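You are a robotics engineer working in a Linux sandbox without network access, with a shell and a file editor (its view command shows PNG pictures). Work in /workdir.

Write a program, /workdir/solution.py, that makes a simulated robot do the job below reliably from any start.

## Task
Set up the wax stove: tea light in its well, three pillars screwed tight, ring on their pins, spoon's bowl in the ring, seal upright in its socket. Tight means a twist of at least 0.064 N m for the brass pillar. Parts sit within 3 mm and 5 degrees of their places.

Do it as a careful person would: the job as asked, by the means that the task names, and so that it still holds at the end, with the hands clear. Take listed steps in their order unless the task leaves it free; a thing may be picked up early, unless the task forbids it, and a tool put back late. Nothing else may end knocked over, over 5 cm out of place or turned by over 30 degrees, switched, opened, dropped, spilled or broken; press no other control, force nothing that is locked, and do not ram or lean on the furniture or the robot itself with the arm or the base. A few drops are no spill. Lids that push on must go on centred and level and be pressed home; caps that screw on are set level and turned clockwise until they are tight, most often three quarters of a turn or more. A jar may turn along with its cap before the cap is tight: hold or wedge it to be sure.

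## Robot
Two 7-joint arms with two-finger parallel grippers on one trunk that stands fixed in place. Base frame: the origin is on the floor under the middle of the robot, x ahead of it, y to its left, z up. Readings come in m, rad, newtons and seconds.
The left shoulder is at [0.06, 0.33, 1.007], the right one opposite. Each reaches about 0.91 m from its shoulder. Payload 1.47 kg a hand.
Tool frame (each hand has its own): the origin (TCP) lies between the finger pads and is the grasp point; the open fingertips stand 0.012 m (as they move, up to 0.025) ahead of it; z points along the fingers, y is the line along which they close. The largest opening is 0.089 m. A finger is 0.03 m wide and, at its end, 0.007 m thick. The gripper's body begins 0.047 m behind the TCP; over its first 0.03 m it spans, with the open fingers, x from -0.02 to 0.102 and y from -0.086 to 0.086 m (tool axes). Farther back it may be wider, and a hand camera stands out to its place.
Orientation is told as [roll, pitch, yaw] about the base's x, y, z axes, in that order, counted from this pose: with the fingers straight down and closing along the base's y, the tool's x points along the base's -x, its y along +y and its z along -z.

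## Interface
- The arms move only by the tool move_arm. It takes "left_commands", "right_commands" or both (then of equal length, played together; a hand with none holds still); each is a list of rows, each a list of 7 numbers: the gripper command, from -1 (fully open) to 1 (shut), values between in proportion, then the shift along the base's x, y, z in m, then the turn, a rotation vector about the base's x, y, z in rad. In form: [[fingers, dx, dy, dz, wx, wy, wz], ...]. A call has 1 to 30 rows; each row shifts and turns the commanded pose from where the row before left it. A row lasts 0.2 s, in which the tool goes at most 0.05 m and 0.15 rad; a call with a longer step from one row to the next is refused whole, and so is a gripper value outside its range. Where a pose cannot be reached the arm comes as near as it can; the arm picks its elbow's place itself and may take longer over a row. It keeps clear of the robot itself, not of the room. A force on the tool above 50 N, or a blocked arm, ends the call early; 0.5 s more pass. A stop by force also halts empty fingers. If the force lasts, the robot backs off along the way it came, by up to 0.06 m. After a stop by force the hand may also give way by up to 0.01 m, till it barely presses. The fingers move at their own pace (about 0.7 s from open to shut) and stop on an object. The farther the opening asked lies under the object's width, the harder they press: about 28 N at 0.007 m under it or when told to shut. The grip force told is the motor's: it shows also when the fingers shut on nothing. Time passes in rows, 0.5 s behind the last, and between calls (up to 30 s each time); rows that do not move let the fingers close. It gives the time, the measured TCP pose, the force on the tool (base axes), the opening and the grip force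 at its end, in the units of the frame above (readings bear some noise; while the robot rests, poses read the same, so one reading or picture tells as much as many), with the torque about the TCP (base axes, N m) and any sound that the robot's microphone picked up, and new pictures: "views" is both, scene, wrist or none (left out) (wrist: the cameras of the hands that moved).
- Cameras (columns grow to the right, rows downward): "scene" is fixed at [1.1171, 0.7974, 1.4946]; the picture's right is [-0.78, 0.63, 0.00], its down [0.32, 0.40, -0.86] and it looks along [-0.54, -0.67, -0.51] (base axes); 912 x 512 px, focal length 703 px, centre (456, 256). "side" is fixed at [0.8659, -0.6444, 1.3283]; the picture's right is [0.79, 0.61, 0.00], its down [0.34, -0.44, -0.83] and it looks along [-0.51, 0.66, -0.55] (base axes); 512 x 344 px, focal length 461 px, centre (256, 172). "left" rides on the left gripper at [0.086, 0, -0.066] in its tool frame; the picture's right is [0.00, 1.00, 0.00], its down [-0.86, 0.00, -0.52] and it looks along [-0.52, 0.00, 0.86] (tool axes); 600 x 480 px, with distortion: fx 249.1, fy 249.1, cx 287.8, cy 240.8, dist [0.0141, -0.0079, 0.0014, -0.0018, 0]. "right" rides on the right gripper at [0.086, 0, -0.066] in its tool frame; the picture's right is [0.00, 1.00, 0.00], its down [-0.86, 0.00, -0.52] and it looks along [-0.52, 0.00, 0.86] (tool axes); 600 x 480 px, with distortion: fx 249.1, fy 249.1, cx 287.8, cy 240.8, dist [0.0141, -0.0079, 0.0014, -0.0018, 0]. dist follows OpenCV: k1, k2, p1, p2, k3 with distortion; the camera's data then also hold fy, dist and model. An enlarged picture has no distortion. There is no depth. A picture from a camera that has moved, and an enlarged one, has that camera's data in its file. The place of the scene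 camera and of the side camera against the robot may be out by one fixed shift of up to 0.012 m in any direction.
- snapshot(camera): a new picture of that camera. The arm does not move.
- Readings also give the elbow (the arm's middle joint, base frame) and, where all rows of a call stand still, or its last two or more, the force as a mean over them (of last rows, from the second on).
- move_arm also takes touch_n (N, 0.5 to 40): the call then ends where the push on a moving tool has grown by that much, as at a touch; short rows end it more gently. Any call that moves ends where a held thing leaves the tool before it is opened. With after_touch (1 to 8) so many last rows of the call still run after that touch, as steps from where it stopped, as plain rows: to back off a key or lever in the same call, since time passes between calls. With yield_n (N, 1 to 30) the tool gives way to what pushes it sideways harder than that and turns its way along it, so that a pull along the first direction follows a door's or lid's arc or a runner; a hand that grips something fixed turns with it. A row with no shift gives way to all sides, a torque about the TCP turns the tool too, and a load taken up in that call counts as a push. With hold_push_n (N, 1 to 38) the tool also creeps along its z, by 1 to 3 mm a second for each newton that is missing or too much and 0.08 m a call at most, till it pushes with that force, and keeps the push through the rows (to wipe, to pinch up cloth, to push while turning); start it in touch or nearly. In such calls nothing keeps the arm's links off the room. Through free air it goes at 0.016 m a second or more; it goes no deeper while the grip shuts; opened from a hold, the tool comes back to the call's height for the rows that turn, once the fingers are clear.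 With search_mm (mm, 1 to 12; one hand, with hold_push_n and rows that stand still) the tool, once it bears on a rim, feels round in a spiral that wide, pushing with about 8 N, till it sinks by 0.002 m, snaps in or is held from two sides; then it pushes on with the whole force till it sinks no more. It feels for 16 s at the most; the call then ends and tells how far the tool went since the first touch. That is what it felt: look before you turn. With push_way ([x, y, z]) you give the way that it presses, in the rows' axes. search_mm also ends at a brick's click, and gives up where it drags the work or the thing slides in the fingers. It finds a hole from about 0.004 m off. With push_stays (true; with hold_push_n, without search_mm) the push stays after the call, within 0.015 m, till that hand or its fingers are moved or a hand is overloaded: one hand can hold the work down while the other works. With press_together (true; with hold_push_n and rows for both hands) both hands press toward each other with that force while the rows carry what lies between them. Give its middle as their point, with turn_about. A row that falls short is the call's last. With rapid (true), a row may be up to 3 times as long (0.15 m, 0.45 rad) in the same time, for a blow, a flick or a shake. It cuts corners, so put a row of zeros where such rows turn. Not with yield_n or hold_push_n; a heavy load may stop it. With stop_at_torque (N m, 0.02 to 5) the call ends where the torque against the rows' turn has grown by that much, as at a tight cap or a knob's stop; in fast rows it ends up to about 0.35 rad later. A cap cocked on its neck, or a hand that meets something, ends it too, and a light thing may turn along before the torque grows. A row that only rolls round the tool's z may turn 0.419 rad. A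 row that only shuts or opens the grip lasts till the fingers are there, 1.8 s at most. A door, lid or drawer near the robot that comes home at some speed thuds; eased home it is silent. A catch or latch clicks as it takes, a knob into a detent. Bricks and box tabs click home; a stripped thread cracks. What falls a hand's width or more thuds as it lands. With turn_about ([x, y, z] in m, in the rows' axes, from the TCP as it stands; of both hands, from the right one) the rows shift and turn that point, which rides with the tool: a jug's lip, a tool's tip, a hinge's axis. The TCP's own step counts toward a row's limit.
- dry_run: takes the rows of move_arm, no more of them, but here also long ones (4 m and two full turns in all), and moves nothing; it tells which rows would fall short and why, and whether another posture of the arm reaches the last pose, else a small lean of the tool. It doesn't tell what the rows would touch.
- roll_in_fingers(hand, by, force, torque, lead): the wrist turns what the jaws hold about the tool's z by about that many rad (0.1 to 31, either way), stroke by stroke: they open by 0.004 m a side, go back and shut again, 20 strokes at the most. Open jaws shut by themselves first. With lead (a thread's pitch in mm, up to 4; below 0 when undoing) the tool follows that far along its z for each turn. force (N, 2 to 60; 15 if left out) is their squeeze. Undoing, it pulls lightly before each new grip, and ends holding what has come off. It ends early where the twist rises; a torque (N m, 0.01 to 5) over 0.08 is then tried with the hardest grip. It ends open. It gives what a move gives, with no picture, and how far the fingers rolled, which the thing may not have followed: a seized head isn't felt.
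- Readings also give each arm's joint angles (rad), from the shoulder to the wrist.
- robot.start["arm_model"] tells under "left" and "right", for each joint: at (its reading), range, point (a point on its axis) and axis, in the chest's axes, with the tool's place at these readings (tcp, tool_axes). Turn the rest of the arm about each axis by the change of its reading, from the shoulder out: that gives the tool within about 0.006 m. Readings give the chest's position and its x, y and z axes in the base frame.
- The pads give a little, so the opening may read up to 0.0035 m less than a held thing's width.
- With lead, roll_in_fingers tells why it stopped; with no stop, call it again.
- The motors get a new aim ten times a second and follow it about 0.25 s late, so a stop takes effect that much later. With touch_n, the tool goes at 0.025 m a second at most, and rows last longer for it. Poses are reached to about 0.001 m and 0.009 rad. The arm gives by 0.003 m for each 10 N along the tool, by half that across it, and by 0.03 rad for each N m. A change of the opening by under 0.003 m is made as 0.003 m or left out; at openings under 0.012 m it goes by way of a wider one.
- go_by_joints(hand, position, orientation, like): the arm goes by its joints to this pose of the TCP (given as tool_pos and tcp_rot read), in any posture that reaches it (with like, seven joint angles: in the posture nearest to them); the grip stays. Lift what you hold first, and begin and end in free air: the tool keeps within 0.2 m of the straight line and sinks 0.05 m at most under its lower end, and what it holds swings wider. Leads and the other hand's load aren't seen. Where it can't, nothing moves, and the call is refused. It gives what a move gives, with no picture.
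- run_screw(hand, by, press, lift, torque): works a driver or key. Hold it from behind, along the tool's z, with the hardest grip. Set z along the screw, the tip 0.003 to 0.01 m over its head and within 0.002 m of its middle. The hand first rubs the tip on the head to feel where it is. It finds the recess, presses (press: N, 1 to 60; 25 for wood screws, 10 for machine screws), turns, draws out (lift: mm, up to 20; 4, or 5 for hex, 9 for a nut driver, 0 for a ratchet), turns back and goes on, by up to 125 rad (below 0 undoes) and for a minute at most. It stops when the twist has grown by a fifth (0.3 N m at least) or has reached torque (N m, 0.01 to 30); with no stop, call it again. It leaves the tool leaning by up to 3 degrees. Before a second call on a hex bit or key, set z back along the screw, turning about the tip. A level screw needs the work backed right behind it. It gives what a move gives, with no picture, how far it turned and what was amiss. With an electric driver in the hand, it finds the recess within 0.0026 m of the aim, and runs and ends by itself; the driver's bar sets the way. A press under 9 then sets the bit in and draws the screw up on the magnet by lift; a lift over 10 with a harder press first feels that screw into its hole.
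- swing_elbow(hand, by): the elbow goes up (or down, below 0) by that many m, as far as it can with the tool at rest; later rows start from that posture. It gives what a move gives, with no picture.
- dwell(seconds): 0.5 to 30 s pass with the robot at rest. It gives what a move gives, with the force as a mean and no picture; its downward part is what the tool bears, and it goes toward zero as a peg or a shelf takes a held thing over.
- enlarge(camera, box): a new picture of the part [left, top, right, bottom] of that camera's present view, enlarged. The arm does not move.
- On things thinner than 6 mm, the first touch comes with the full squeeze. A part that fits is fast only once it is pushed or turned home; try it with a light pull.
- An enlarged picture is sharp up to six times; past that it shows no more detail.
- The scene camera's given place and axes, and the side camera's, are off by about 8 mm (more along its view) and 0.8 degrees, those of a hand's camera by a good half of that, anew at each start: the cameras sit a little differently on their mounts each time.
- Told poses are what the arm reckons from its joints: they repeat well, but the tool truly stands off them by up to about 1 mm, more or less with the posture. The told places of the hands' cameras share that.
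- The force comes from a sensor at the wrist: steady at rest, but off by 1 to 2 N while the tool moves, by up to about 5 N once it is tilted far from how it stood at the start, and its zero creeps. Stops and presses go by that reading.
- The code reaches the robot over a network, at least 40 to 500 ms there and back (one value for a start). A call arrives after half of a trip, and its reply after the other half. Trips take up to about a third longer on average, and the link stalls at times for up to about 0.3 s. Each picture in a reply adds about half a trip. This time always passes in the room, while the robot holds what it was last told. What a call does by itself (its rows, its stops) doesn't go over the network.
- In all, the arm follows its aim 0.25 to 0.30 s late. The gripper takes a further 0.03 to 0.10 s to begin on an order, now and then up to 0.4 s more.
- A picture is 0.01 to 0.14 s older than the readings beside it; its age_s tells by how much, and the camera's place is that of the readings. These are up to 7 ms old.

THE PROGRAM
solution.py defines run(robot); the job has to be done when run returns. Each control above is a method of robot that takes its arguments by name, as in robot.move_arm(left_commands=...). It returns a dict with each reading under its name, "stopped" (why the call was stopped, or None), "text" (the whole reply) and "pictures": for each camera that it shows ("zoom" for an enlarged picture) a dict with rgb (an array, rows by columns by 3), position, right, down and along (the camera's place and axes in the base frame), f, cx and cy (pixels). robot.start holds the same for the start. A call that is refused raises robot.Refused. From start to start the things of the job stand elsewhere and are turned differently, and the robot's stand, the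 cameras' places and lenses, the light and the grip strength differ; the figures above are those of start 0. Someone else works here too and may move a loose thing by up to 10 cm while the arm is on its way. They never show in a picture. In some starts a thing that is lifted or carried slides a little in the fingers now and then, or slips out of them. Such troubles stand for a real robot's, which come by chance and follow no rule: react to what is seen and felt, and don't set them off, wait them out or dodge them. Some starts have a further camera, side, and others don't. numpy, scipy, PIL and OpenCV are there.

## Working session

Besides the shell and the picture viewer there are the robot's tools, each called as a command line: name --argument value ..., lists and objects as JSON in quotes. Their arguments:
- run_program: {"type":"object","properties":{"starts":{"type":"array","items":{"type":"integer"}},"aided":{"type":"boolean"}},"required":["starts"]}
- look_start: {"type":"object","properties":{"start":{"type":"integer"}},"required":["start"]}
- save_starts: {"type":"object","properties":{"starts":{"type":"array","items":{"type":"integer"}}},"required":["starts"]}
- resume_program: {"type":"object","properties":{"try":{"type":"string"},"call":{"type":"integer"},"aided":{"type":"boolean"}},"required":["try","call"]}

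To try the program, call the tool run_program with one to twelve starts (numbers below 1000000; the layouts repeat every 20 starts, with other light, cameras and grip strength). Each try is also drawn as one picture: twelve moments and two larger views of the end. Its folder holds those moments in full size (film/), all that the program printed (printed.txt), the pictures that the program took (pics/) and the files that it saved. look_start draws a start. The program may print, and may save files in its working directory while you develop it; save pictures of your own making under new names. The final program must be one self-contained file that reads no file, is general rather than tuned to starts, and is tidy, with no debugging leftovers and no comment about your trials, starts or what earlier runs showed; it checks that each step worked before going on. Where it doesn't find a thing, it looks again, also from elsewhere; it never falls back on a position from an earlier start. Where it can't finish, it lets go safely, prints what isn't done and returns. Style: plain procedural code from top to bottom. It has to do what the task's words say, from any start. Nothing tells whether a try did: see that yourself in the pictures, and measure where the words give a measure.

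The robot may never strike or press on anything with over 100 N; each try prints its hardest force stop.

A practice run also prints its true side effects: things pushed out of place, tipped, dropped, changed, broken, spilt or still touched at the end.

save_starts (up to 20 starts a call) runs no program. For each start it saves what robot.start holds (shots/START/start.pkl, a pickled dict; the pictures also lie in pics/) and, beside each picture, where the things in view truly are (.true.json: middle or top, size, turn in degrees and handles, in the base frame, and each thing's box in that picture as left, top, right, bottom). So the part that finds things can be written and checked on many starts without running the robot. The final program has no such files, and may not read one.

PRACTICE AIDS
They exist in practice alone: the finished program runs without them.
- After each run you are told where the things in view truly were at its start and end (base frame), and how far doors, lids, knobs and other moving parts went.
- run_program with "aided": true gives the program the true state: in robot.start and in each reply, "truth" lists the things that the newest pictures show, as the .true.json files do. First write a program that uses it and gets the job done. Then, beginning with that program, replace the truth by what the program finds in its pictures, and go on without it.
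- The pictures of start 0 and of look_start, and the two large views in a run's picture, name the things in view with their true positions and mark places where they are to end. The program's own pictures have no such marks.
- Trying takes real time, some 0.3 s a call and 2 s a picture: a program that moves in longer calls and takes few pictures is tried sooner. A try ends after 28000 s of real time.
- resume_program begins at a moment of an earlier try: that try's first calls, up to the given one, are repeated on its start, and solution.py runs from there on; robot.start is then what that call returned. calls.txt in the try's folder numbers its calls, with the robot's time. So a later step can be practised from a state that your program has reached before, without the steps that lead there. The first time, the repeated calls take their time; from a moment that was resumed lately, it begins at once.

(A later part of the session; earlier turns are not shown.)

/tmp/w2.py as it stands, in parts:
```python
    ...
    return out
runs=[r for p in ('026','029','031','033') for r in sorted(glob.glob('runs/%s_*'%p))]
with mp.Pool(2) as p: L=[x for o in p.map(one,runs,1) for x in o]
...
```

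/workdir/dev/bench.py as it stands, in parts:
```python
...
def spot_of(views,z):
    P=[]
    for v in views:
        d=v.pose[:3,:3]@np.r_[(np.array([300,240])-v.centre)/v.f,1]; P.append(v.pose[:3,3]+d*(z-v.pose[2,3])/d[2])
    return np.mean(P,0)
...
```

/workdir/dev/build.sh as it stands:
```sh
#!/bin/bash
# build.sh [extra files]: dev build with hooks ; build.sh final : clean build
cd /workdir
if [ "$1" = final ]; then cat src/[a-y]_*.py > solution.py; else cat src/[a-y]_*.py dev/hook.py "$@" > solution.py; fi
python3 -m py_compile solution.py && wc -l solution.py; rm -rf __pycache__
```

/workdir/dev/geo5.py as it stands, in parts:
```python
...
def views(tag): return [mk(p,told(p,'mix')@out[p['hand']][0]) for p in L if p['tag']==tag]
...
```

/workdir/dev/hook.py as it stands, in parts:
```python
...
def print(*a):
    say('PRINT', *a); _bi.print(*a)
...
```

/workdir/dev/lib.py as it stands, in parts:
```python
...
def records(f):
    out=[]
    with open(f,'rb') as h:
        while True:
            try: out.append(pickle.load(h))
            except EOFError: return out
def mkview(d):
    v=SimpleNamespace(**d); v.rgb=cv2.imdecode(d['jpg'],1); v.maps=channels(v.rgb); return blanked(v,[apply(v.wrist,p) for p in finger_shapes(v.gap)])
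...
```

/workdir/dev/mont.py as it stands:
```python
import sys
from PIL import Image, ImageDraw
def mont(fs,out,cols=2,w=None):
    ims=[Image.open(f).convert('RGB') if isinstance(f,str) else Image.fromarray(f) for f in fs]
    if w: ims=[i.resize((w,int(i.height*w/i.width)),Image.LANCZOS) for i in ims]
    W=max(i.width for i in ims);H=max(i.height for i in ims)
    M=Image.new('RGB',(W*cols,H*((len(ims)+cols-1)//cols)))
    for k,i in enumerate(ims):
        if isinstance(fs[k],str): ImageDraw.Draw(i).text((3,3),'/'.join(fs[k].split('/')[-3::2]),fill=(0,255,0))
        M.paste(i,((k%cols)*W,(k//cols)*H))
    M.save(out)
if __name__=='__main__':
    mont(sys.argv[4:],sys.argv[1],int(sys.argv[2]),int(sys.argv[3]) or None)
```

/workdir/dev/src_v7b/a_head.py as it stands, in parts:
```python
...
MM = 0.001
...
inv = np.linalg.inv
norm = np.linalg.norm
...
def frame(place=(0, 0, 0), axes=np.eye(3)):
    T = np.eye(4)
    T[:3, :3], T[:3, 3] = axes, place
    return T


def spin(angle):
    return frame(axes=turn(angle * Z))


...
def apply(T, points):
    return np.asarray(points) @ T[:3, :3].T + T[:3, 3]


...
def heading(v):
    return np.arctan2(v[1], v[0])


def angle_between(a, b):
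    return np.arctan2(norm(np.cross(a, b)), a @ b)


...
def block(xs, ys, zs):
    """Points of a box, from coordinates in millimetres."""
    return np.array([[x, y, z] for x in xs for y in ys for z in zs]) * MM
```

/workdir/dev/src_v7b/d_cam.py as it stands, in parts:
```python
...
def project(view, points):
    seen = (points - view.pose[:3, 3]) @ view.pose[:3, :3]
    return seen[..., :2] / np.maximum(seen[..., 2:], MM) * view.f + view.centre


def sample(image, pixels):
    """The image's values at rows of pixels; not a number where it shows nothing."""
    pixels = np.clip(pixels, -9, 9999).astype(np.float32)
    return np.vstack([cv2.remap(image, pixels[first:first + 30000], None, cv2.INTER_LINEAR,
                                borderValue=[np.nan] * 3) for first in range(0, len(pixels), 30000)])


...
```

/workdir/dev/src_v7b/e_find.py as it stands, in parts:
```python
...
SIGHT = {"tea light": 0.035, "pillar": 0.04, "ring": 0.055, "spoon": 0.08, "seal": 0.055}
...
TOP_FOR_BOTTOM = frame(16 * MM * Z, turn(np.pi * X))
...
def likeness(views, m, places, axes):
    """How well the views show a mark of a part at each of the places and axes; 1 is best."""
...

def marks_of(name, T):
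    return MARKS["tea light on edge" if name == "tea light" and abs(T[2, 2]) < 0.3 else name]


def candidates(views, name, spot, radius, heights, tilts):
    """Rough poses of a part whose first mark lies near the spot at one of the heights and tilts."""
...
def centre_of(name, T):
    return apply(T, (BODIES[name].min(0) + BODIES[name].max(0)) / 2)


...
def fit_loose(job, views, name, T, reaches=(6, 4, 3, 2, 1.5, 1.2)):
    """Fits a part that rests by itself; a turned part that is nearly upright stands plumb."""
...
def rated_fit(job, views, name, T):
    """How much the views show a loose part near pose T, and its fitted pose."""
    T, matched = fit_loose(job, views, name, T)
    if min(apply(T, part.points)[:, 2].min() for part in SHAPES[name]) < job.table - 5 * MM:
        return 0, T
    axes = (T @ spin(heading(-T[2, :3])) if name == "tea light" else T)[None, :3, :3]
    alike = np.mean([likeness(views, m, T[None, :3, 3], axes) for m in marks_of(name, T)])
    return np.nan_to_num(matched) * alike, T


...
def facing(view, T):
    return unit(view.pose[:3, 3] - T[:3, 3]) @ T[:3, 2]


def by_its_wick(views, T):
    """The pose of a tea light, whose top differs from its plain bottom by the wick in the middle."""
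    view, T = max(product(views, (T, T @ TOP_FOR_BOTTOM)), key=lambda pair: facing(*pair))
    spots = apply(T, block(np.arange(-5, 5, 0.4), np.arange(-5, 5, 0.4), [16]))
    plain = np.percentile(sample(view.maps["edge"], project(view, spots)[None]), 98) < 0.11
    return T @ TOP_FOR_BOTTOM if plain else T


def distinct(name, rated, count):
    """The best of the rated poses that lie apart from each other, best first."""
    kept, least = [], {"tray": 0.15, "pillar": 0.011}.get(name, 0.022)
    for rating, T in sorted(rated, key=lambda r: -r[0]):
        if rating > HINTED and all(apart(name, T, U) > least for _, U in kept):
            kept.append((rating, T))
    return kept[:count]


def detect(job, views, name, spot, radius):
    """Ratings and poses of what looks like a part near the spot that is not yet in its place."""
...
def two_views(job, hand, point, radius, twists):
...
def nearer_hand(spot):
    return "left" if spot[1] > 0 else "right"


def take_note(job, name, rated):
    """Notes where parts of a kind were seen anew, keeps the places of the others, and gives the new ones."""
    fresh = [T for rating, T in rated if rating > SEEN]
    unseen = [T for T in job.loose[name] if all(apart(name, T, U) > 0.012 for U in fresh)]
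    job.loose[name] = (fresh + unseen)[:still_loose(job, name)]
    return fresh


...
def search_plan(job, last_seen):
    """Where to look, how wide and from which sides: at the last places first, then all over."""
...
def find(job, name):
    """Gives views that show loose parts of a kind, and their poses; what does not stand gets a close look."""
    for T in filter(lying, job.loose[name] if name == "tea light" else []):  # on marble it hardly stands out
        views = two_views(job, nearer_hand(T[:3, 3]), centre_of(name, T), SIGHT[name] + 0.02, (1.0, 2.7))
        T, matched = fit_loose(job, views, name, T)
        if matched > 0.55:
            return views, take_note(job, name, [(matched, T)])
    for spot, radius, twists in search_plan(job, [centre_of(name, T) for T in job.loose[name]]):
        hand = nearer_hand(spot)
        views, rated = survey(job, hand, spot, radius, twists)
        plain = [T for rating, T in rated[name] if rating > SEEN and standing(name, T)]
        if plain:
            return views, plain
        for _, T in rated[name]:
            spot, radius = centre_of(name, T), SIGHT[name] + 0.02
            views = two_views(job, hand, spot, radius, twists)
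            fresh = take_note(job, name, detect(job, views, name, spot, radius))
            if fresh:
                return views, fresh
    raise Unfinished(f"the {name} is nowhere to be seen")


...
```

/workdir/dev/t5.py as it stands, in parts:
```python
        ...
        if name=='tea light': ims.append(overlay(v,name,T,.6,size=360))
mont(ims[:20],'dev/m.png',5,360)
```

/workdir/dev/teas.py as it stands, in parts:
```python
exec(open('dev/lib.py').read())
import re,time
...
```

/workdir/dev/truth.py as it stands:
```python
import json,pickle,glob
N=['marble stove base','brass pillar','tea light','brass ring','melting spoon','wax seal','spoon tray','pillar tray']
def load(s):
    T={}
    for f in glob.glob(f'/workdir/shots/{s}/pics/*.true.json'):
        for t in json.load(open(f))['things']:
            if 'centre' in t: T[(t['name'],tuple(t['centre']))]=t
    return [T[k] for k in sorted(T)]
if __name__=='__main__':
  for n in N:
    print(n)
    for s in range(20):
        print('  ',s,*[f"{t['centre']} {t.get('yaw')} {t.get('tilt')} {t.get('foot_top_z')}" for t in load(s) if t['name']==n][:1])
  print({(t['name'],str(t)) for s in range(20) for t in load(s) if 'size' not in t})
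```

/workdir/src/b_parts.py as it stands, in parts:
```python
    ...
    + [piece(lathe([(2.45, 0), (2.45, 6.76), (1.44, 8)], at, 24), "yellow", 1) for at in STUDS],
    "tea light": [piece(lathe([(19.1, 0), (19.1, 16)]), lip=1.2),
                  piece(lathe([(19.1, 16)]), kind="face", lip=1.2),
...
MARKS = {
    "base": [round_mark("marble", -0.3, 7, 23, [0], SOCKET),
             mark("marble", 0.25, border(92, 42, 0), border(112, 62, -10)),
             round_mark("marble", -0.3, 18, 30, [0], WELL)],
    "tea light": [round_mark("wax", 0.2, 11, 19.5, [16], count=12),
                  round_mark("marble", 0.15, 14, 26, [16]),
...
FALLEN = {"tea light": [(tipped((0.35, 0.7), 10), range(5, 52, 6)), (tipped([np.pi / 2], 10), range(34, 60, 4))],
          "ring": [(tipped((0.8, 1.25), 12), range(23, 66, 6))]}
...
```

```bash
cd /workdir; grep "PRINT\|FOUND\|PLAN\|DROP\|detect tea" runs/034_start166/dbg.txt | cut -c1-200 | sed -n '18,60p'; cat > /tmp/v.py <<'E'
exec(open('dev/lib.py').read())
ims=[]
R={d['n']:d for d in records('runs/034_start166/views.pkl')}
last=[n for n in sorted(R) if any(t['name']=='tea light' and 'centre' in t and abs(t['centre'][0]-.504)<.003 and abs(t['centre'][1]-.151)<.003 for t in R[n]['truth'] or [])]
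for n in [47,50,53,56]+last[:4]:
    d=R[n]; v=mkview(d); t=[t for t in d['truth'] if t['name']=='tea light'][0]; c=np.array(t['centre'])
    p=project(v,c); sc=v.f/apply(inv(v.pose),c)[2]; k=300/(0.08*sc)
    im=cv2.warpAffine(v.rgb,np.array([[k,0,150-k*p[0]],[0,k,150-k*p[1]]]),(300,300),flags=cv2.INTER_CUBIC)
    T=frame(c-8*MM*Z); spots = apply(T, block(np.arange(-5, 5, 0.4), np.arange(-5, 5, 0.4), [16]))
    print(n,t.get('tilt'),'%.2f'%facing(v,T),np.percentile(sample(v.maps['edge'],project(v,spots)[None]),98),sc/1000)
    cv2.putText(im,'%d'%(d['n']),(3,12),0,.4,(255,255,0)); ims.append(im)
cv2.imwrite('dev/m.png',np.vstack([np.hstack(ims[i:i+4]) for i in range(0,len(ims),4)])[...,::-1])
E
python3 /tmp/v.py
```

```text
 534.7 FOUND tea light [([0.6, 0.134, 0.8], 97)] est tilt 97
 534.7 PLAN tea light left 2.2s cost 0.5 open 52 held [-1.7 -0.  18.8] ax [-54.4   0. ] yaw 2.6 seat [58.  -8.  16.2] ax [ 0. 90.] yaw 90.0 lean 0.49 tw 4.17 st 0.584 lean 0.62 tw 1.83 st 0.548
 606.3 FOUND tea light [([0.6, 0.134, 0.8], 90)] est tilt 91
 606.3 PLAN tea light left 2.6s cost 1.4 open 52 held [-1.7 -0.  19.8] ax [-54.4   0. ] yaw 5.1 seat [62.   6.9 16.2] ax [-30. -60.] yaw -120.0 lean 0.60 tw 1.83 st 0.548 lean 0.61 tw 4.38 st 0.578
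 672.8 FOUND tea light [([0.6, 0.134, 0.8], 91)] est tilt 91
 672.8 PLAN tea light left 4.4s cost 34.4 open 52 held [-14.8   0.   29.1] ax [54.4 -0. ] yaw -6.2 seat [ 82. -30.   0.] ax [0. 0.] yaw 0.0 lean 0.63 tw 1.28 st 0.480 lean 0.97 tw 3.34 st 0.363
 696.8 PRINT Setback: no good way was found to take the tea light as it lay
 709.0 FOUND tea light [([0.6, 0.134, 0.8], 90)] est tilt 90
 709.0 PLAN tea light left 4.5s cost 3.2 open 52 held [-14.8   0.   29.1] ax [54.4 -0. ] yaw -5.1 seat [ 82. -30.   0.] ax [0. 0.] yaw 0.0 lean 0.62 tw 1.09 st 0.446 lean 0.97 tw 3.35 st 0.363
 771.0    detect tea light [390, 393] 9.6s r0.66 [620.1 101.2 786.2] ax [-1.1 -1.8] yaw -108.1 ERR [-0.   0.   1.2] t1
 771.0 FOUND tea light [([0.62, 0.101, 0.793], 1)] est tilt 2
 771.0 PLAN tea light left 1.4s cost 0.1 open 52 held [ 7.  -0.  31.1] ax [-0.  0.] yaw 88.1 seat [-42.   0.  -5.] ax [0. 0.] yaw -60.0 lean 0.04 tw 3.18 st 0.524 lean 0.02 tw 3.90 st 0.394
 808.8 DROP tea light edge [ 26. -49.]
 813.3 PRINT Setback: the tea light left the fingers
 823.0    detect tea light [414, 417] 8.7s r0.64 [567.1  80.5 778.5] ax [ -8.9 -81.1] yaw 113.2 ERR [-0.2 -0.4 -0.5] t90
 844.4    detect tea light [420, 423] 1.6s r0.49 [566.9  80.7 777.8] ax [ -8. -82.] yaw 16.4 ERR [-0.2 -0.2 -1.3] t90
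 844.4 FOUND tea light [([0.566, 0.073, 0.779], 90)] est tilt 90
 844.4 PLAN tea light left 3.7s cost 8.7 open 52 held [13.2 -0.  30.9] ax [-43.   0.] yaw 176.1 seat [15. 28.  0.] ax [0. 0.] yaw -150.0 lean 0.83 tw 5.07 st 0.601 lean 0.73 tw 3.78 st 0.614
 914.5    detect tea light [458, 461] 8.6s r0.57 [561.4 169.  781.6] ax [ 9.6 -6.1] yaw -32.4 ERR [-0.3  0.2 -1.6] t1
 937.4    detect tea light [464, 467] 2.1s r0.56 [563.4 168.2 784.5] ax [-1.   0.7] yaw -31.4 ERR [0.3 0.3 1.5] t1
 937.4 FOUND tea light [([0.563, 0.168, 0.791], 1)] est tilt 1
 937.4 PLAN tea light left 1.8s cost 0.2 open 52 held [ 7.  -0.  31.1] ax [-0.  0.] yaw -8.6 seat [-42.   0.  -5.] ax [0. 0.] yaw 40.0 lean 0.02 tw 2.75 st 0.444 lean 0.02 tw 3.96 st 0.395
 965.7 DROP tea light studs [-54.  19.]
 970.2 PRINT Setback: the tea light left the fingers
 979.7    detect tea light [490, 493] 7.4s r0.39 [496.5 150.6 796.8] ax [86.  4.] yaw 120.8 ERR [0.5 0.2 0.7] t89
 999.3    detect tea light [496, 499] 1.6s r0.33 [495.9 151.  796.1] ax [86.6  3.4] yaw -38.8 ERR [-0.1  0.5  0.1] t89
1009.4    detect tea light [502, 505] 11.7s r0.25 [458.5 121.6 766.8] ax [0. 0.] yaw 0.1 ERR [-45.5 -29.4 -21.2] t89
1033.9    detect tea light [508, 511] 1.7s 
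1051.5    detect tea light [516, 519] 17.2s r0.29 [520.7 -56.4 767.1] ax [  4.4 -16.1] yaw -72.5 ERR [  17.3 -209.6  -21.2] t89
1091.8    detect tea light [524, 527] 2.3s r0.28 [516.9 -57.  766. ] ax [ 11.9 -14.3] yaw -36.9 ERR [  14.5 -209.9  -22.4] t89
1107.9    detect tea light [531, 534] 14.7s r0.33 [767.2 194.4 767.5] ax [36.4  0.1] yaw 4.9 ERR [267.9  43.4 -22. ] t89
1138.7    detect tea light [537, 540] 1.4s 
1149.5    detect tea light [543, 546] 8.8s r0.21 [561.4 330.6 793.8] ax [-4.3 14.8] yaw 108.1 ERR [ 56.8 181.6   5.5] t89
1171.6    detect tea light [549, 552] 0.8s 
1186.9    detect tea light [556, 559] 9.0s r0.35 [914.7 -73.7 794.6] ax [-15.4  32.4] yaw 108.3 ERR [ 408.6 -220.4    5. ] t89
1208.6    detect tea light [562, 565] 1.3s r0.22 [941.7 -55.1 796.6] ax [-17.8  -1.1] yaw 0.2 ERR [ 435.3 -206.3   -7.1] t89
1219.5    detect tea light [568, 571] 10.7s r0.32 [ 649.1 -157.4  795.6] ax [-86.6  -0.6] yaw 65.4 ERR [ 137.2 -308.4   -0.9] t89
1242.9    detect tea light [574, 577] 0.9s 
1254.5    detect tea light [580, 583] 10.2s r0.22 [ 657.2 -376.4  782.7] ax [-21.6 -68.1] yaw 70.0 ERR [ 150.3 -534.8  -13.8] t89
1276.6    detect tea light [586, 589] 1.2s r0.21 [ 664.9 -384.7  788.2] ax [11.  47.7] yaw -109.0 ERR [ 162.5 -529.8  -13. ] t89
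1292.0    detect tea light [593, 596] 11.2s r0.45 [692.8  31.8 771.3] ax [35.9 20. ] yaw 39.8 ERR [ 193.5 -116.5  -18.8] t89
1317.0    detect tea light [599, 602] 1.3s 
1331.6    detect tea light [606, 609] 11.2s r0.30 [454.3 119.5 767.5] ax [20.8 -0.8] yaw -0.4 ERR [-46.9 -31.6 -21. ] t89
47 0 0.80 0.247982 1.0090589253131244
50 0 0.95 0.10796717 1.2282497155332839
53 0 0.87 0.34282526 4.360399385517559
56 0 0.87 0.50812066 4.351635358356356
490 89 0.88 0.552958 1.63208162136057
493 89 0.84 0.5664336 1.5481490480346565
496 89 0.87 0.52230287 4.322156229912068
499 89 0.87 0.57235056 4.343600236610021
```

View /workdir/dev/m.png

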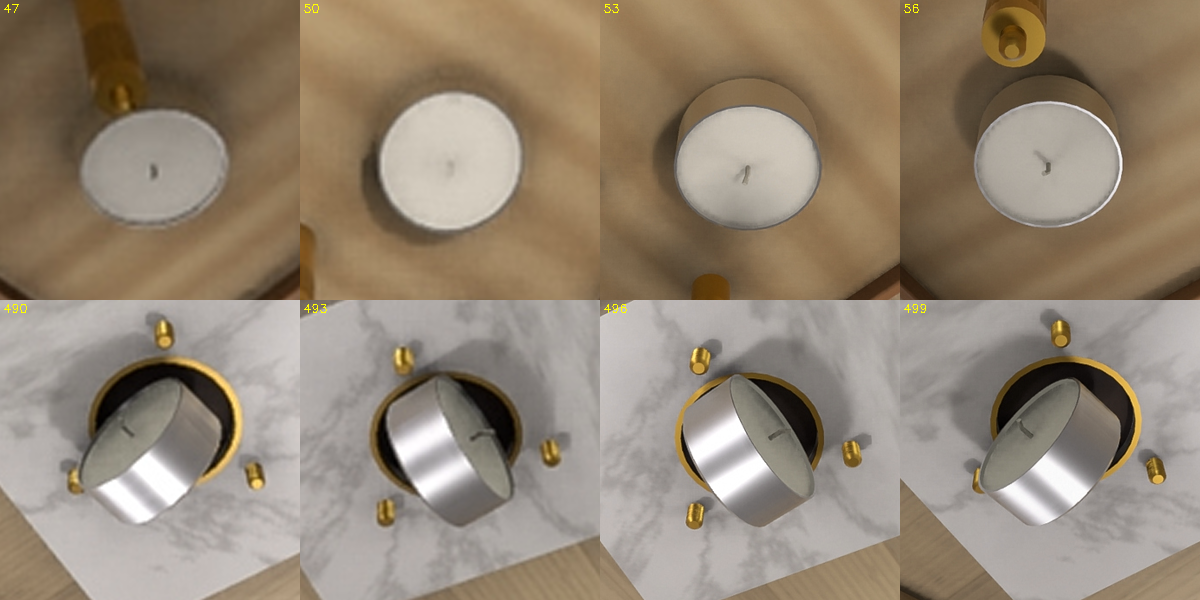

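```bash
cd /workdir; for s in 168 162; do echo == $s; grep "PRINT\|FOUND\|PLAN\|DROP" runs/034_start$s/dbg.txt | grep -v pillar | cut -c1-200; done; grep -B7 "did not get where" runs/034_start168/dbg.txt | cut -c1-220 | head -30
```

```text
== 168
 101.0 FOUND tea light [([0.505, 0.237, 0.775], 0)] est tilt 5
 101.0 PLAN tea light left 1.5s cost 2.2 open 52 held [ 7.   0.  34.1] ax [ 0. -0.] yaw -20.8 seat [-42.   0.  -5.] ax [0. 0.] yaw 170.0 lean 0.09 tw 2.99 st 0.388 lean 0.02 tw 3.05 st 0.606
 128.7 DROP tea light studs [-52. -20.]
 132.9 PRINT Setback: the tea light left the fingers
 215.6 FOUND tea light [([0.676, 0.002, 0.794], 156)] est tilt 157
 239.3 PLAN tea light right 9.4s cost 0.9 open 52 held [-1.7  0.  19.8] ax [-54.4  -0. ] yaw -25.3 seat [51.1  4.  16.2] ax [ 60. -30.] yaw -120.0 lean 0.54 tw 1.99 st 0.574 lean 0.61 tw 4.23 st 0.614
 292.7 FOUND tea light [([0.575, 0.016, 0.798], 92)] est tilt 92
 301.3 PLAN tea light right 2.7s cost 8.2 open 52 held [-14.8  -0.   29.1] ax [54.4  0. ] yaw 36.0 seat [ 82. -30.   0.] ax [0. 0.] yaw -150.0 lean 0.66 tw 1.18 st 0.507 lean 0.96 tw 2.89 st 0.378
 313.7 PRINT Setback: the right arm did not get where it should
 328.5 FOUND tea light [([0.575, 0.016, 0.798], 92)] est tilt 92
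 337.1 PLAN tea light right 2.9s cost 4.2 open 52 held [-14.8  -0.   29.1] ax [54.4  0. ] yaw 38.5 seat [15. 28.  0.] ax [0. 0.] yaw -160.0 lean 0.66 tw 1.18 st 0.506 lean 0.96 tw 2.89 st 0.398
 349.6 PRINT Setback: the right arm did not get where it should
 366.1 FOUND tea light [([0.575, 0.016, 0.798], 92)] est tilt 92
 375.8 PLAN tea light right 3.1s cost 4.5 open 52 held [-14.8  -0.   29.1] ax [54.4  0. ] yaw 36.7 seat [ 82. -30.   0.] ax [0. 0.] yaw -140.0 lean 0.66 tw 1.18 st 0.506 lean 0.96 tw 2.70 st 0.385
 388.3 PRINT Setback: the right arm did not get where it should
 403.1 FOUND tea light [([0.575, 0.016, 0.798], 92)] est tilt 92
 411.2 PLAN tea light right 2.3s cost 9.5 open 52 held [-14.8  -0.   29.1] ax [54.4  0. ] yaw 37.1 seat [ 82. -30.   0.] ax [0. 0.] yaw -140.0 lean 0.66 tw 1.18 st 0.505 lean 0.96 tw 2.69 st 0.385
 469.0 FOUND tea light [([0.551, 0.047, 0.79], 1)] est tilt 4
 492.8 PLAN tea light left 5.5s cost 0.2 open 52 held [ 7.   0.  31.1] ax [ 0. -0.] yaw 34.4 seat [-42.   0.  -5.] ax [0. 0.] yaw 120.0 lean 0.06 tw 3.67 st 0.498 lean 0.02 tw 3.14 st 0.606
 511.4 DROP tea light edge [37. 53.]
 515.5 PRINT Setback: the tea light left the fingers
 555.6 FOUND tea light [([0.604, -0.079, 0.767], 180)] est tilt 180
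 555.6 PLAN tea light right 7.5s cost 1.2 open 52 held [-2.3 -0.  19.2] ax [-43.   0.] yaw -90.3 seat [58.   8.  16.2] ax [ -0. -90.] yaw 180.0 lean 0.75 tw 5.18 st 0.628 lean 0.82 tw 5.30 st 0.454
 651.0 FOUND tea light [([0.574, 0.016, 0.798], 96)] est tilt 97
 651.0 PLAN tea light left 3.9s cost 0.4 open 52 held [-1.7 -0.  18.8] ax [-54.4   0. ] yaw -90.5 seat [51.1 -4.  16.2] ax [60. 30.] yaw -60.0 lean 0.49 tw 2.15 st 0.612 lean 0.60 tw 4.15 st 0.622
 716.0 FOUND tea light [([0.575, 0.017, 0.798], 90)] est tilt 90
 716.0 PLAN tea light left 4.0s cost 2.8 open 52 held [-14.8  -0.   29.1] ax [54.4  0. ] yaw 91.3 seat [82. 30.  0.] ax [0. 0.] yaw 40.0 lean 0.63 tw 1.08 st 0.456 lean 0.96 tw 2.87 st 0.357
 776.2 FOUND tea light [([0.549, -0.012, 0.79], 1)] est tilt 4
 776.2 PLAN tea light right 2.1s cost 0.3 open 52 held [ 7.  -0.  31.1] ax [-0.  0.] yaw 37.9 seat [-42.   0.  -5.] ax [0. 0.] yaw -130.0 lean 0.07 tw 3.02 st 0.484 lean 0.02 tw 2.14 st 0.621
1322.3 FOUND ring [([0.573, -0.162, 0.783], 0)] est tilt 0
1322.3 PLAN ring right 0.4s cost 6.9 open 89 held [ 0.   0.  17.2] ax [-0. -0.] yaw -28.7 seat [-42.    0.   50.5] ax [0. 0.] yaw -120.0 lean 0.01 tw 3.46 st 0.465 lean 0.02 tw 3.14 st 0.629
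1347.0 DROP ring ring [-74. -21.]
1351.4 PRINT Setback: the ring left the fingers
1661.7 FOUND ring [([0.701, 0.031, 0.824], 69)] est tilt 69
1679.5 PRINT Setback: no good way was found to take the ring as it lay
1711.4 FOUND ring [([0.701, 0.031, 0.824], 69)] est tilt 69
1730.2 PRINT Setback: no good way was found to take the ring as it lay
1989.6 FOUND ring [([0.701, 0.031, 0.824], 69)] est tilt 69
2012.2 PRINT Setback: no good way was found to take the ring as it lay
2286.4 FOUND ring [([0.701, 0.031, 0.824], 69)] est tilt 68
2306.5 PRINT Setback: no good way was found to take the ring as it lay
2335.9 FOUND ring [([0.696, 0.025, 0.796], 12)] est tilt 12
2335.9 PLAN ring left 0.7s cost 6.3 open 89 held [-0.7  0.  17.2] ax [11.5 -0. ] yaw 126.1 seat [-42.    0.   50.5] ax [0. 0.] yaw 0.0 lean 0.02 tw 3.94 st 0.629 lean 0.21 tw 2.65 st 0.570
2359.6 DROP ring ring [-13. -15.]
2364.0 PRINT Setback: the ring left the fingers
2393.0 FOUND ring [([0.639, 0.031, 0.794], 11)] est tilt 11
2393.0 PLAN ring left 1.0s cost 0.4 open 89 held [ 0.   0.  13.7] ax [-0. -0.] yaw -154.5 seat [-42.    0.   50.5] ax [0. 0.] yaw 0.0 lean 0.20 tw 3.44 st 0.527 lean 0.02 tw 4.03 st 0.615
2442.0 PRINT Stopped: test over. Not done: spoon, seal
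== 162
  92.2 FOUND tea light [([0.447, 0.309, 0.775], 0)] est tilt 5
  92.2 PLAN tea light left 1.5s cost 2.1 open 52 held [ 7.   0.  34.1] ax [ 0. -0.] yaw -50.1 seat [-42.   0.  -5.] ax [0. 0.] yaw -40.0 lean 0.09 tw 2.31 st 0.328 lean 0.00 tw 2.28 st 0.335
 119.5 DROP tea light studs [-61. -12.]
 123.4 PRINT Setback: the tea light left the fingers
 155.3 FOUND tea light [([0.44, 0.029, 0.778], 90)] est tilt 90
 193.7 PRINT Setback: no good way was found to take the tea light as it lay
 208.3 FOUND tea light [([0.44, 0.035, 0.779], 90)] est tilt 90
 235.2 PRINT Setback: no good way was found to take the tea light as it lay
 249.6 FOUND tea light [([0.44, 0.041, 0.779], 90)] est tilt 90
 275.6 PRINT Setback: no good way was found to take the tea light as it lay
 301.8 FOUND tea light [([0.47, 0.044, 0.767], 0)] est tilt 6
 301.8 PLAN tea light left 2.1s cost 0.4 open 52 held [ 7.   0.  31.1] ax [-0. -0.] yaw 0.9 seat [-42.   0.  -5.] ax [0. 0.] yaw -90.0 lean 0.10 tw 2.52 st 0.432 lean 0.00 tw 2.30 st 0.334
 337.1 DROP tea light edge [38. 48.]
 341.1 PRINT Setback: the tea light left the fingers
 350.0 FOUND tea light [([0.478, 0.183, 0.789], 0)] est tilt 5
 350.0 PLAN tea light left 1.3s cost 0.2 open 52 held [ 7.   0.  31.1] ax [ 0. -0.] yaw -46.5 seat [-42.   0.  -5.] ax [0. 0.] yaw -40.0 lean 0.09 tw 3.31 st 0.361 lean 0.00 tw 2.35 st 0.334
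 897.3 FOUND ring [([0.533, -0.048, 0.783], 0)] est tilt 0
 897.3 PLAN ring right 0.6s cost 3.0 open 89 held [ 0.   0.  13.7] ax [ 0. -0.] yaw -26.4 seat [-42.    0.   50.5] ax [0. 0.] yaw 120.0 lean 0.00 tw 3.68 st 0.476 lean 0.00 tw 2.21 st 0.513
 919.3 PRINT Setback: the ring left the fingers
 950.7 FOUND ring [([0.532, -0.049, 0.783], 0)] est tilt 0
 950.7 PLAN ring right 0.4s cost 2.6 open 89 held [-0.   0.  13.7] ax [ 0. -0.] yaw 90.5 seat [-42.    0.   50.5] ax [0. 0.] yaw 0.0 lean 0.01 tw 3.68 st 0.475 lean 0.00 tw 2.26 st 0.513
 972.7 DROP ring ring [-4. 24.]
 978.0 PRINT Setback: the ring left the fingers
1008.7 FOUND ring [([0.449, 0.165, 0.81], 40)] est tilt 39
1008.7 PLAN ring left 0.7s cost 1.1 open 89 held [-0.  -0.  13.7] ax [0. 0.] yaw 16.6 seat [-42.    0.   50.5] ax [0. 0.] yaw 0.0 lean 0.69 tw 4.23 st 0.504 lean 0.00 tw 4.15 st 0.345
1057.2 PRINT Stopped: test over. Not done: spoon, seal
 301.3 PLAN tea light right 2.7s cost 8.2 open 52 held [-14.8  -0.   29.1] ax [54.4  0. ] yaw 36.0 seat [ 82. -30.   0.] ax [0. 0.] yaw -150.0 lean 0.66 tw 1.18 st 0.507 lean 0.96 tw 2.89 st 0.378
 305.3 #136 mv14 r  [555.4  27.8 903.4] F [0.9, 0.5, -2.3] gap 47.7 j7 3.1,-1.5,-1.8,-1.1 
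 306.6 #137 mv1 r  [556.1  26.7 903.5] F [1.1, 0.3, -2.2] gap 51.4 j7 3.1,-1.5,-1.8,-1.1 
 307.7    fit tea light [139] [581.8  12.  798. ] ax [-58.1  31.9] yaw 59.6 q 0.67 moved [ 0.3 -0.1  0.2] ERR [-0.   0.3  0.1] t92
 307.7    fit tea light [130, 133, 139] [581.5  12.1 798.1] ax [-57.6  32.4] yaw 53.2 q 0.57 moved [-0.   0.   0.3] ERR [-0.3  0.4 -0.2] t92
 309.1 #140 mv8 r touch_n=3 [556.1  26.7 903.5] F [1.0, 0.3, -2.1] gap 51.4 j7 3.1,-1.5,-1.8,-1.1  right hand out of reach, approached as far as the arm can: row 1 (row 1: joint 1 at its end (1 is at the shoulder); short
 312.5 #141 mv10 r touch_n=3 [557.5  25.9 840.2] F [1.2, 0.4, -2.2] gap 51.4 j7 3.1,-1.5,-2.0,-1.1  right hand out of reach, approached as far as the arm can: row 8 (row 8: joint 1 at its end (1 is at the shoulder); shor
 313.7 PRINT Setback: the right arm did not get where it should
--
 337.1 PLAN tea light right 2.9s cost 4.2 open 52 held [-14.8  -0.   29.1] ax [54.4  0. ] yaw 38.5 seat [15. 28.  0.] ax [0. 0.] yaw -160.0 lean 0.66 tw 1.18 st 0.506 lean 0.96 tw 2.89 st 0.398
 341.0 #154 mv14 r  [556.   26.8 903.6] F [0.9, 0.4, -1.6] gap 51.4 j7 3.1,-1.6,-1.8,-1.1 
 342.1 #155 mv1 r  [556.5  26.4 903.7] F [1.0, 0.0, -2.1] gap 51.4 j7 3.1,-1.6,-1.8,-1.1 
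 343.3    fit tea light [157] [581.7  12.  797.8] ax [-58.2  31.7] yaw 59.4 q 0.64 moved [-0.  -0.1 -0.3] ERR [-0.1  0.3 -0.1] t92
 343.3    fit tea light [148, 151, 157] [581.7  12.1 798.4] ax [-57.7  32.2] yaw 53.6 q 0.59 moved [-0.1 -0.1  0.3] ERR [-0.1  0.3  0.2] t92
 344.6 #158 mv8 r touch_n=3 [556.5  26.3 903.7] F [1.0, 0.1, -2.1] gap 51.4 j7 3.1,-1.6,-1.8,-1.1  right hand out of reach, approached as far as the arm can: row 1 (row 1: joint 1 at its end (1 is at the shoulder); short
 348.4 #159 mv10 r touch_n=3 [557.9  25.9 830.5] F [1.0, 0.3, -2.2] gap 51.4 j7 3.1,-1.5,-2.1,-1.1  right hand out of reach, approached as far as the arm can: row 9 (row 9: joint 1 at its end (1 is at the shoulder); shor
 349.6 PRINT Setback: the right arm did not get where it should
--
 375.8 PLAN tea light right 3.1s cost 4.5 open 52 held [-14.8  -0.   29.1] ax [54.4  0. ] yaw 36.7 seat [ 82. -30.   0.] ax [0. 0.] yaw -140.0 lean 0.66 tw 1.18 st 0.506 lean 0.96 tw 2.70 st 0.385
 379.7 #172 mv14 r  [556.1  26.3 902.9] F [0.6, -0.1, -1.7] gap 51.4 j7 3.1,-1.6,-1.8,-1.1 
 380.8 #173 mv1 r  [557.   26.  902.9] F [1.0, 0.1, -1.7] gap 51.4 j7 3.1,-1.6,-1.8,-1.1 
 381.9    fit tea light [175] [581.7  12.3 797.9] ax [-58.2  31.8] yaw 59.7 q 0.68 moved [-0.   0.2 -0.3] ERR [-0.1  0.5 -0.1] t92
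 381.9    fit tea light [166, 169, 175] [581.7  12.2 798.4] ax [-57.6  32.3] yaw 53.2 q 0.59 moved [0.  0.  0.3] ERR [-0.1  0.5  0.2] t92
 383.3 #176 mv8 r touch_n=3 [557.   26.  902.9] F [0.7, 0.2, -1.6] gap 51.4 j7 3.1,-1.6,-1.8,-1.1  right hand out of reach, approached as far as the arm can: row 1 (row 1: joint 1 at its end (1 is at the shoulder); short
 387.1 #177 mv10 r touch_n=3 [557.5  26.  831.3] F [1.0, -0.1, -2.3] gap 51.4 j7 3.1,-1.5,-2.1,-1.1  right hand out of reach, approached as far as the arm can: row 9 (row 9: joint 1 at its end (1 is at the shoulder); sho
 388.3 PRINT Setback: the right arm did not get where it should
```

```bash
cd /workdir; python3 - <<'E'
p='src/e_find.py'; s=open(p).read()
old=s[s.index('    view, T = max(product(views'):s.index('\n\ndef distinct')]
new='''    best, T = max(product(views, (T, T @ TOP_FOR_BOTTOM)), key=lambda pair: facing(*pair))
    spots = apply(T, block(np.arange(-5, 5, 0.4), np.arange(-5, 5, 0.4), [16]))
    plain = all(np.percentile(sample(view.maps["edge"], project(view, spots)[None]), 98) < 0.11
                for view in views if facing(view, T) >= 0.6 * facing(best, T))
    return T @ TOP_FOR_BOTTOM if plain else T
'''
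s=s.replace(old,new)
s=s.replace('''def marks_of(name, T):
    return MARKS["tea light on edge" if name == "tea light" and abs(T[2, 2]) < 0.3 else name]
''','''def on_edge(name, T):
    return name == "tea light" and abs(T[2, 2]) < 0.3


def marks_of(name, T):
    return MARKS["tea light on edge" if on_edge(name, T) else name]
''')
old=s[s.index('    axes = (T @ spin(heading(-T[2, :3]))'):s.index('    return np.nan_to_num(matched) * alike')]
new='''    marks, U = marks_of(name, T), T
    if on_edge(name, T):
        U = T @ spin(heading(-T[2, :3]))
        if (abs(apply(inv(job.base), T[:3, 3])[:2]) < [0.1, 0.05]).all():
            marks = marks[:1]  # only its rims stand out against the marble
    alike = np.mean([likeness(views, m, U[None, :3, 3], U[None, :3, :3]) for m in marks])
'''
s=s.replace(old,new)
old=s[s.index('    for T in filter(lying, job.loose'):s.index('    for spot, radius, twists in search_plan(job, [centre_of')]
new='''    for T in [T for T in job.loose[name] if on_edge(name, T)]:
        views = two_views(job, nearer_hand(T[:3, 3]), centre_of(name, T), SIGHT[name] + 0.02, (1.0, 2.7))
        T, matched = fit_loose(job, views, name, T)
        if matched > 0.55:
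            return views, take_note(job, name, [(matched, by_its_wick(views, T))])
'''
s=s.replace(old,new)
open(p,'w').write(s)
E
cat > /tmp/e5.py <<'E'
exec(open('dev/bench.py').read().split("if __name__")[0])
import multiprocessing as mp
cv2.setNumThreads(1)
def one(a):
    run,ns=a
    S=records(run+'/states.pkl'); R={d['n']:d for d in records(run+'/views.pkl') if d['n'] in ns}
    job=SimpleNamespace(**([S[0]]+[s for s in S if s[0]<=ns[0]])[-1][1]); job.setbacks=1; job.done=[]; job.loose['tea light']=[]
    ds=[R[n] for n in ns]; views=[mkview(d) for d in ds]
    t=[t for d in ds for t in d['truth'] or [] if t['name']=='tea light' and 'centre' in t]
    if not t: return None
    c=np.array(t[0]['centre']); spot=spot_of(views,job.table+.02); radius=.055 if views[0].f>700 else .16
    F=detect(job,views,'tea light',spot,radius)
    # best false on-edge candidate over the slab
    C=[rated_fit(job,views,'tea light',T) for T in candidates(views,'tea light',job.base[:3,3],.1,job.table+np.array(FALLEN['tea light'][1][1])*MM,FALLEN['tea light'][1][0])]
    false=max([r for r,T in C if norm(centre_of('tea light',T)-c)>.025],default=0)
    r,U=F[0] if F else (0,np.eye(4))
    return run[-3:],ns,radius,t[0]['tilt'],round(float(r),2),round(float(norm(centre_of('tea light',U)-c)*1e3)),round(np.degrees(angle_between(U[:3,2],Z))),'false %.2f'%false
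J=[]
for run in sorted(glob.glob('runs/034_*')):
    L=[(int(m[2]),int(m[3])) for l in open(run+'/dbg.txt') for m in [re.search(r'(detect|fit) tea light \[(\d+), (\d+)\]',l)] if m]
    end=[s[0] for s in records(run+'/states.pkl') if s[1]['done']]; end=end[0] if end else 500
    J+=[(run,ns) for ns in L if 50<ns[0]<end][:(30 if '166' in run else 7)]
with mp.Pool(2) as p: O=[o for o in p.map(one,J,1) if o]
print(len(O)); print('ON EDGE',*[o for o in O if 75<o[3]<105],sep='\n')
B=[o for o in O if not 75<o[3]<105]; print('OTHERS',len(B),'bad:',*[o for o in B if o[5]>6 or abs(o[6]-o[3])>20 or o[4]<.45],sep='\n'); print('false max',sorted([o[-1] for o in O])[-6:])
E
time python3 /tmp/e5.py
```

```text
86
ON EDGE
('158', (133, 136), 0.055, 96, 0.41, 2, 95, 'false 0.00')
('158', (151, 154), 0.055, 103, 0.53, 2, 104, 'false 0.00')
('158', (169, 172), 0.055, 103, 0.0, 1003, 0, 'false 0.00')
('158', (203, 206), 0.055, 92, 0.0, 1003, 0, 'false 0.05')
('162', (77, 80), 0.16, 90, 0.58, 1, 91, 'false 0.05')
('162', (83, 86), 0.055, 90, 0.66, 1, 90, 'false 0.00')
('162', (106, 109), 0.055, 90, 0.58, 1, 90, 'false 0.13')
('162', (124, 127), 0.055, 90, 0.58, 0, 90, 'false 0.13')
('164', (128, 131), 0.055, 90, 0.52, 1, 89, 'false 0.00')
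('166', (88, 91), 0.055, 92, 0.42, 1, 91, 'false 0.05')
('166', (124, 127), 0.055, 90, 0.0, 1002, 0, 'false 0.08')
('166', (206, 209), 0.055, 92, 0.49, 1, 93, 'false 0.03')
('166', (244, 247), 0.055, 90, 0.56, 1, 90, 'false 0.00')
('166', (261, 264), 0.055, 97, 0.48, 1, 97, 'false 0.00')
('166', (302, 305), 0.055, 90, 0.59, 0, 91, 'false 0.12')
('166', (337, 340), 0.055, 91, 0.6, 1, 90, 'false 0.02')
('166', (355, 358), 0.055, 90, 0.56, 1, 90, 'false 0.00')
('166', (414, 417), 0.16, 90, 0.37, 2, 98, 'false -0.00')
('166', (420, 423), 0.055, 90, 0.48, 1, 90, 'false 0.00')
('166', (490, 493), 0.16, 89, 0.6, 1, 90, 'false 0.19')
('166', (496, 499), 0.055, 89, 0.71, 1, 90, 'false 0.00')
('167', (96, 99), 0.16, 90, 0.79, 2, 90, 'false 0.11')
('167', (102, 105), 0.055, 90, 0.53, 2, 90, 'false 0.02')
('168', (130, 133), 0.055, 92, 0.0, 977, 0, 'false 0.00')
('168', (148, 151), 0.055, 92, 0.0, 977, 0, 'false 0.03')
('169', (119, 122), 0.055, 91, 0.58, 1, 92, 'false 0.00')
('169', (164, 167), 0.055, 89, 0.0, 1000, 0, 'false 0.08')
('170', (77, 80), 0.16, 90, 0.68, 1, 90, 'false 0.04')
('170', (83, 86), 0.055, 90, 0.61, 1, 91, 'false 0.04')
('171', (146, 149), 0.055, 90, 0.49, 1, 90, 'false 0.04')
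('171', (171, 174), 0.055, 88, 0.46, 0, 88, 'false 0.00')
OTHERS
55
bad:
('154', (77, 80), 0.16, 43, 0.34, 8, 19, 'false 0.04')
('165', (83, 86), 0.055, 13, 0.4, 1, 14, 'false 0.00')
('168', (77, 80), 0.16, 156, 0.25, 51, 158, 'false 0.00')
('168', (83, 86), 0.055, 156, 0.0, 1037, 0, 'false 0.00')
('170', (168, 171), 0.16, 0, 0.41, 3, 26, 'false 0.00')
false max ['false 0.25', 'false 0.28', 'false 0.29', 'false 0.30', 'false 0.31', 'false 0.32']
real	3m35.335s
user	6m41.190s
sys	0m18.799s
```

```bash
cd /workdir; sed -i "s/('026','029','031','033')/('014','015','016','026','029','031','033','034')/; /^print('upright lowest best/,\$d" /tmp/w2.py; cat >> /tmp/w2.py <<'E'
for lo,hi in ((0,1.75),(1.75,3.3),(3.3,99)):
    U=[x for x in up if lo<x[4]<=hi]; B=[x for x in dn if lo<x[4]<=hi]
    print('px/mm',lo,hi,len(U),'upright lowest',[(x[0][-3:],max(x[5:])) for x in sorted(U,key=lambda x:max(x[5:]))[:4]],'| bottom',len(B),[(x[0][-3:],max(x[5:])) for x in sorted(B,key=lambda x:-max(x[5:]))[:3]])
E
python3 /tmp/w2.py; dev/build.sh final; python3 dev/unused.py; diff dev/solution_v6_clean.py solution.py | grep -c '^[<>]'
```

```text
450 35
px/mm 0 1.75 189 upright lowest [('164', 0.156), ('107', 0.16), ('149', 0.161), ('118', 0.162)] | bottom 18 [('154', 0.078), ('158', 0.068), ('158', 0.067)]
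px/mm 1.75 3.3 236 upright lowest [('107', 0.317), ('160', 0.321), ('100', 0.335), ('128', 0.337)] | bottom 0 []
px/mm 3.3 99 25 upright lowest [('161', 0.279), ('155', 0.32), ('160', 0.329), ('159', 0.366)] | bottom 17 [('158', 0.049), ('158', 0.047), ('171', 0.047)]
1587 solution.py
unused set()
within_reach unused local {None}
long lines []
153
```

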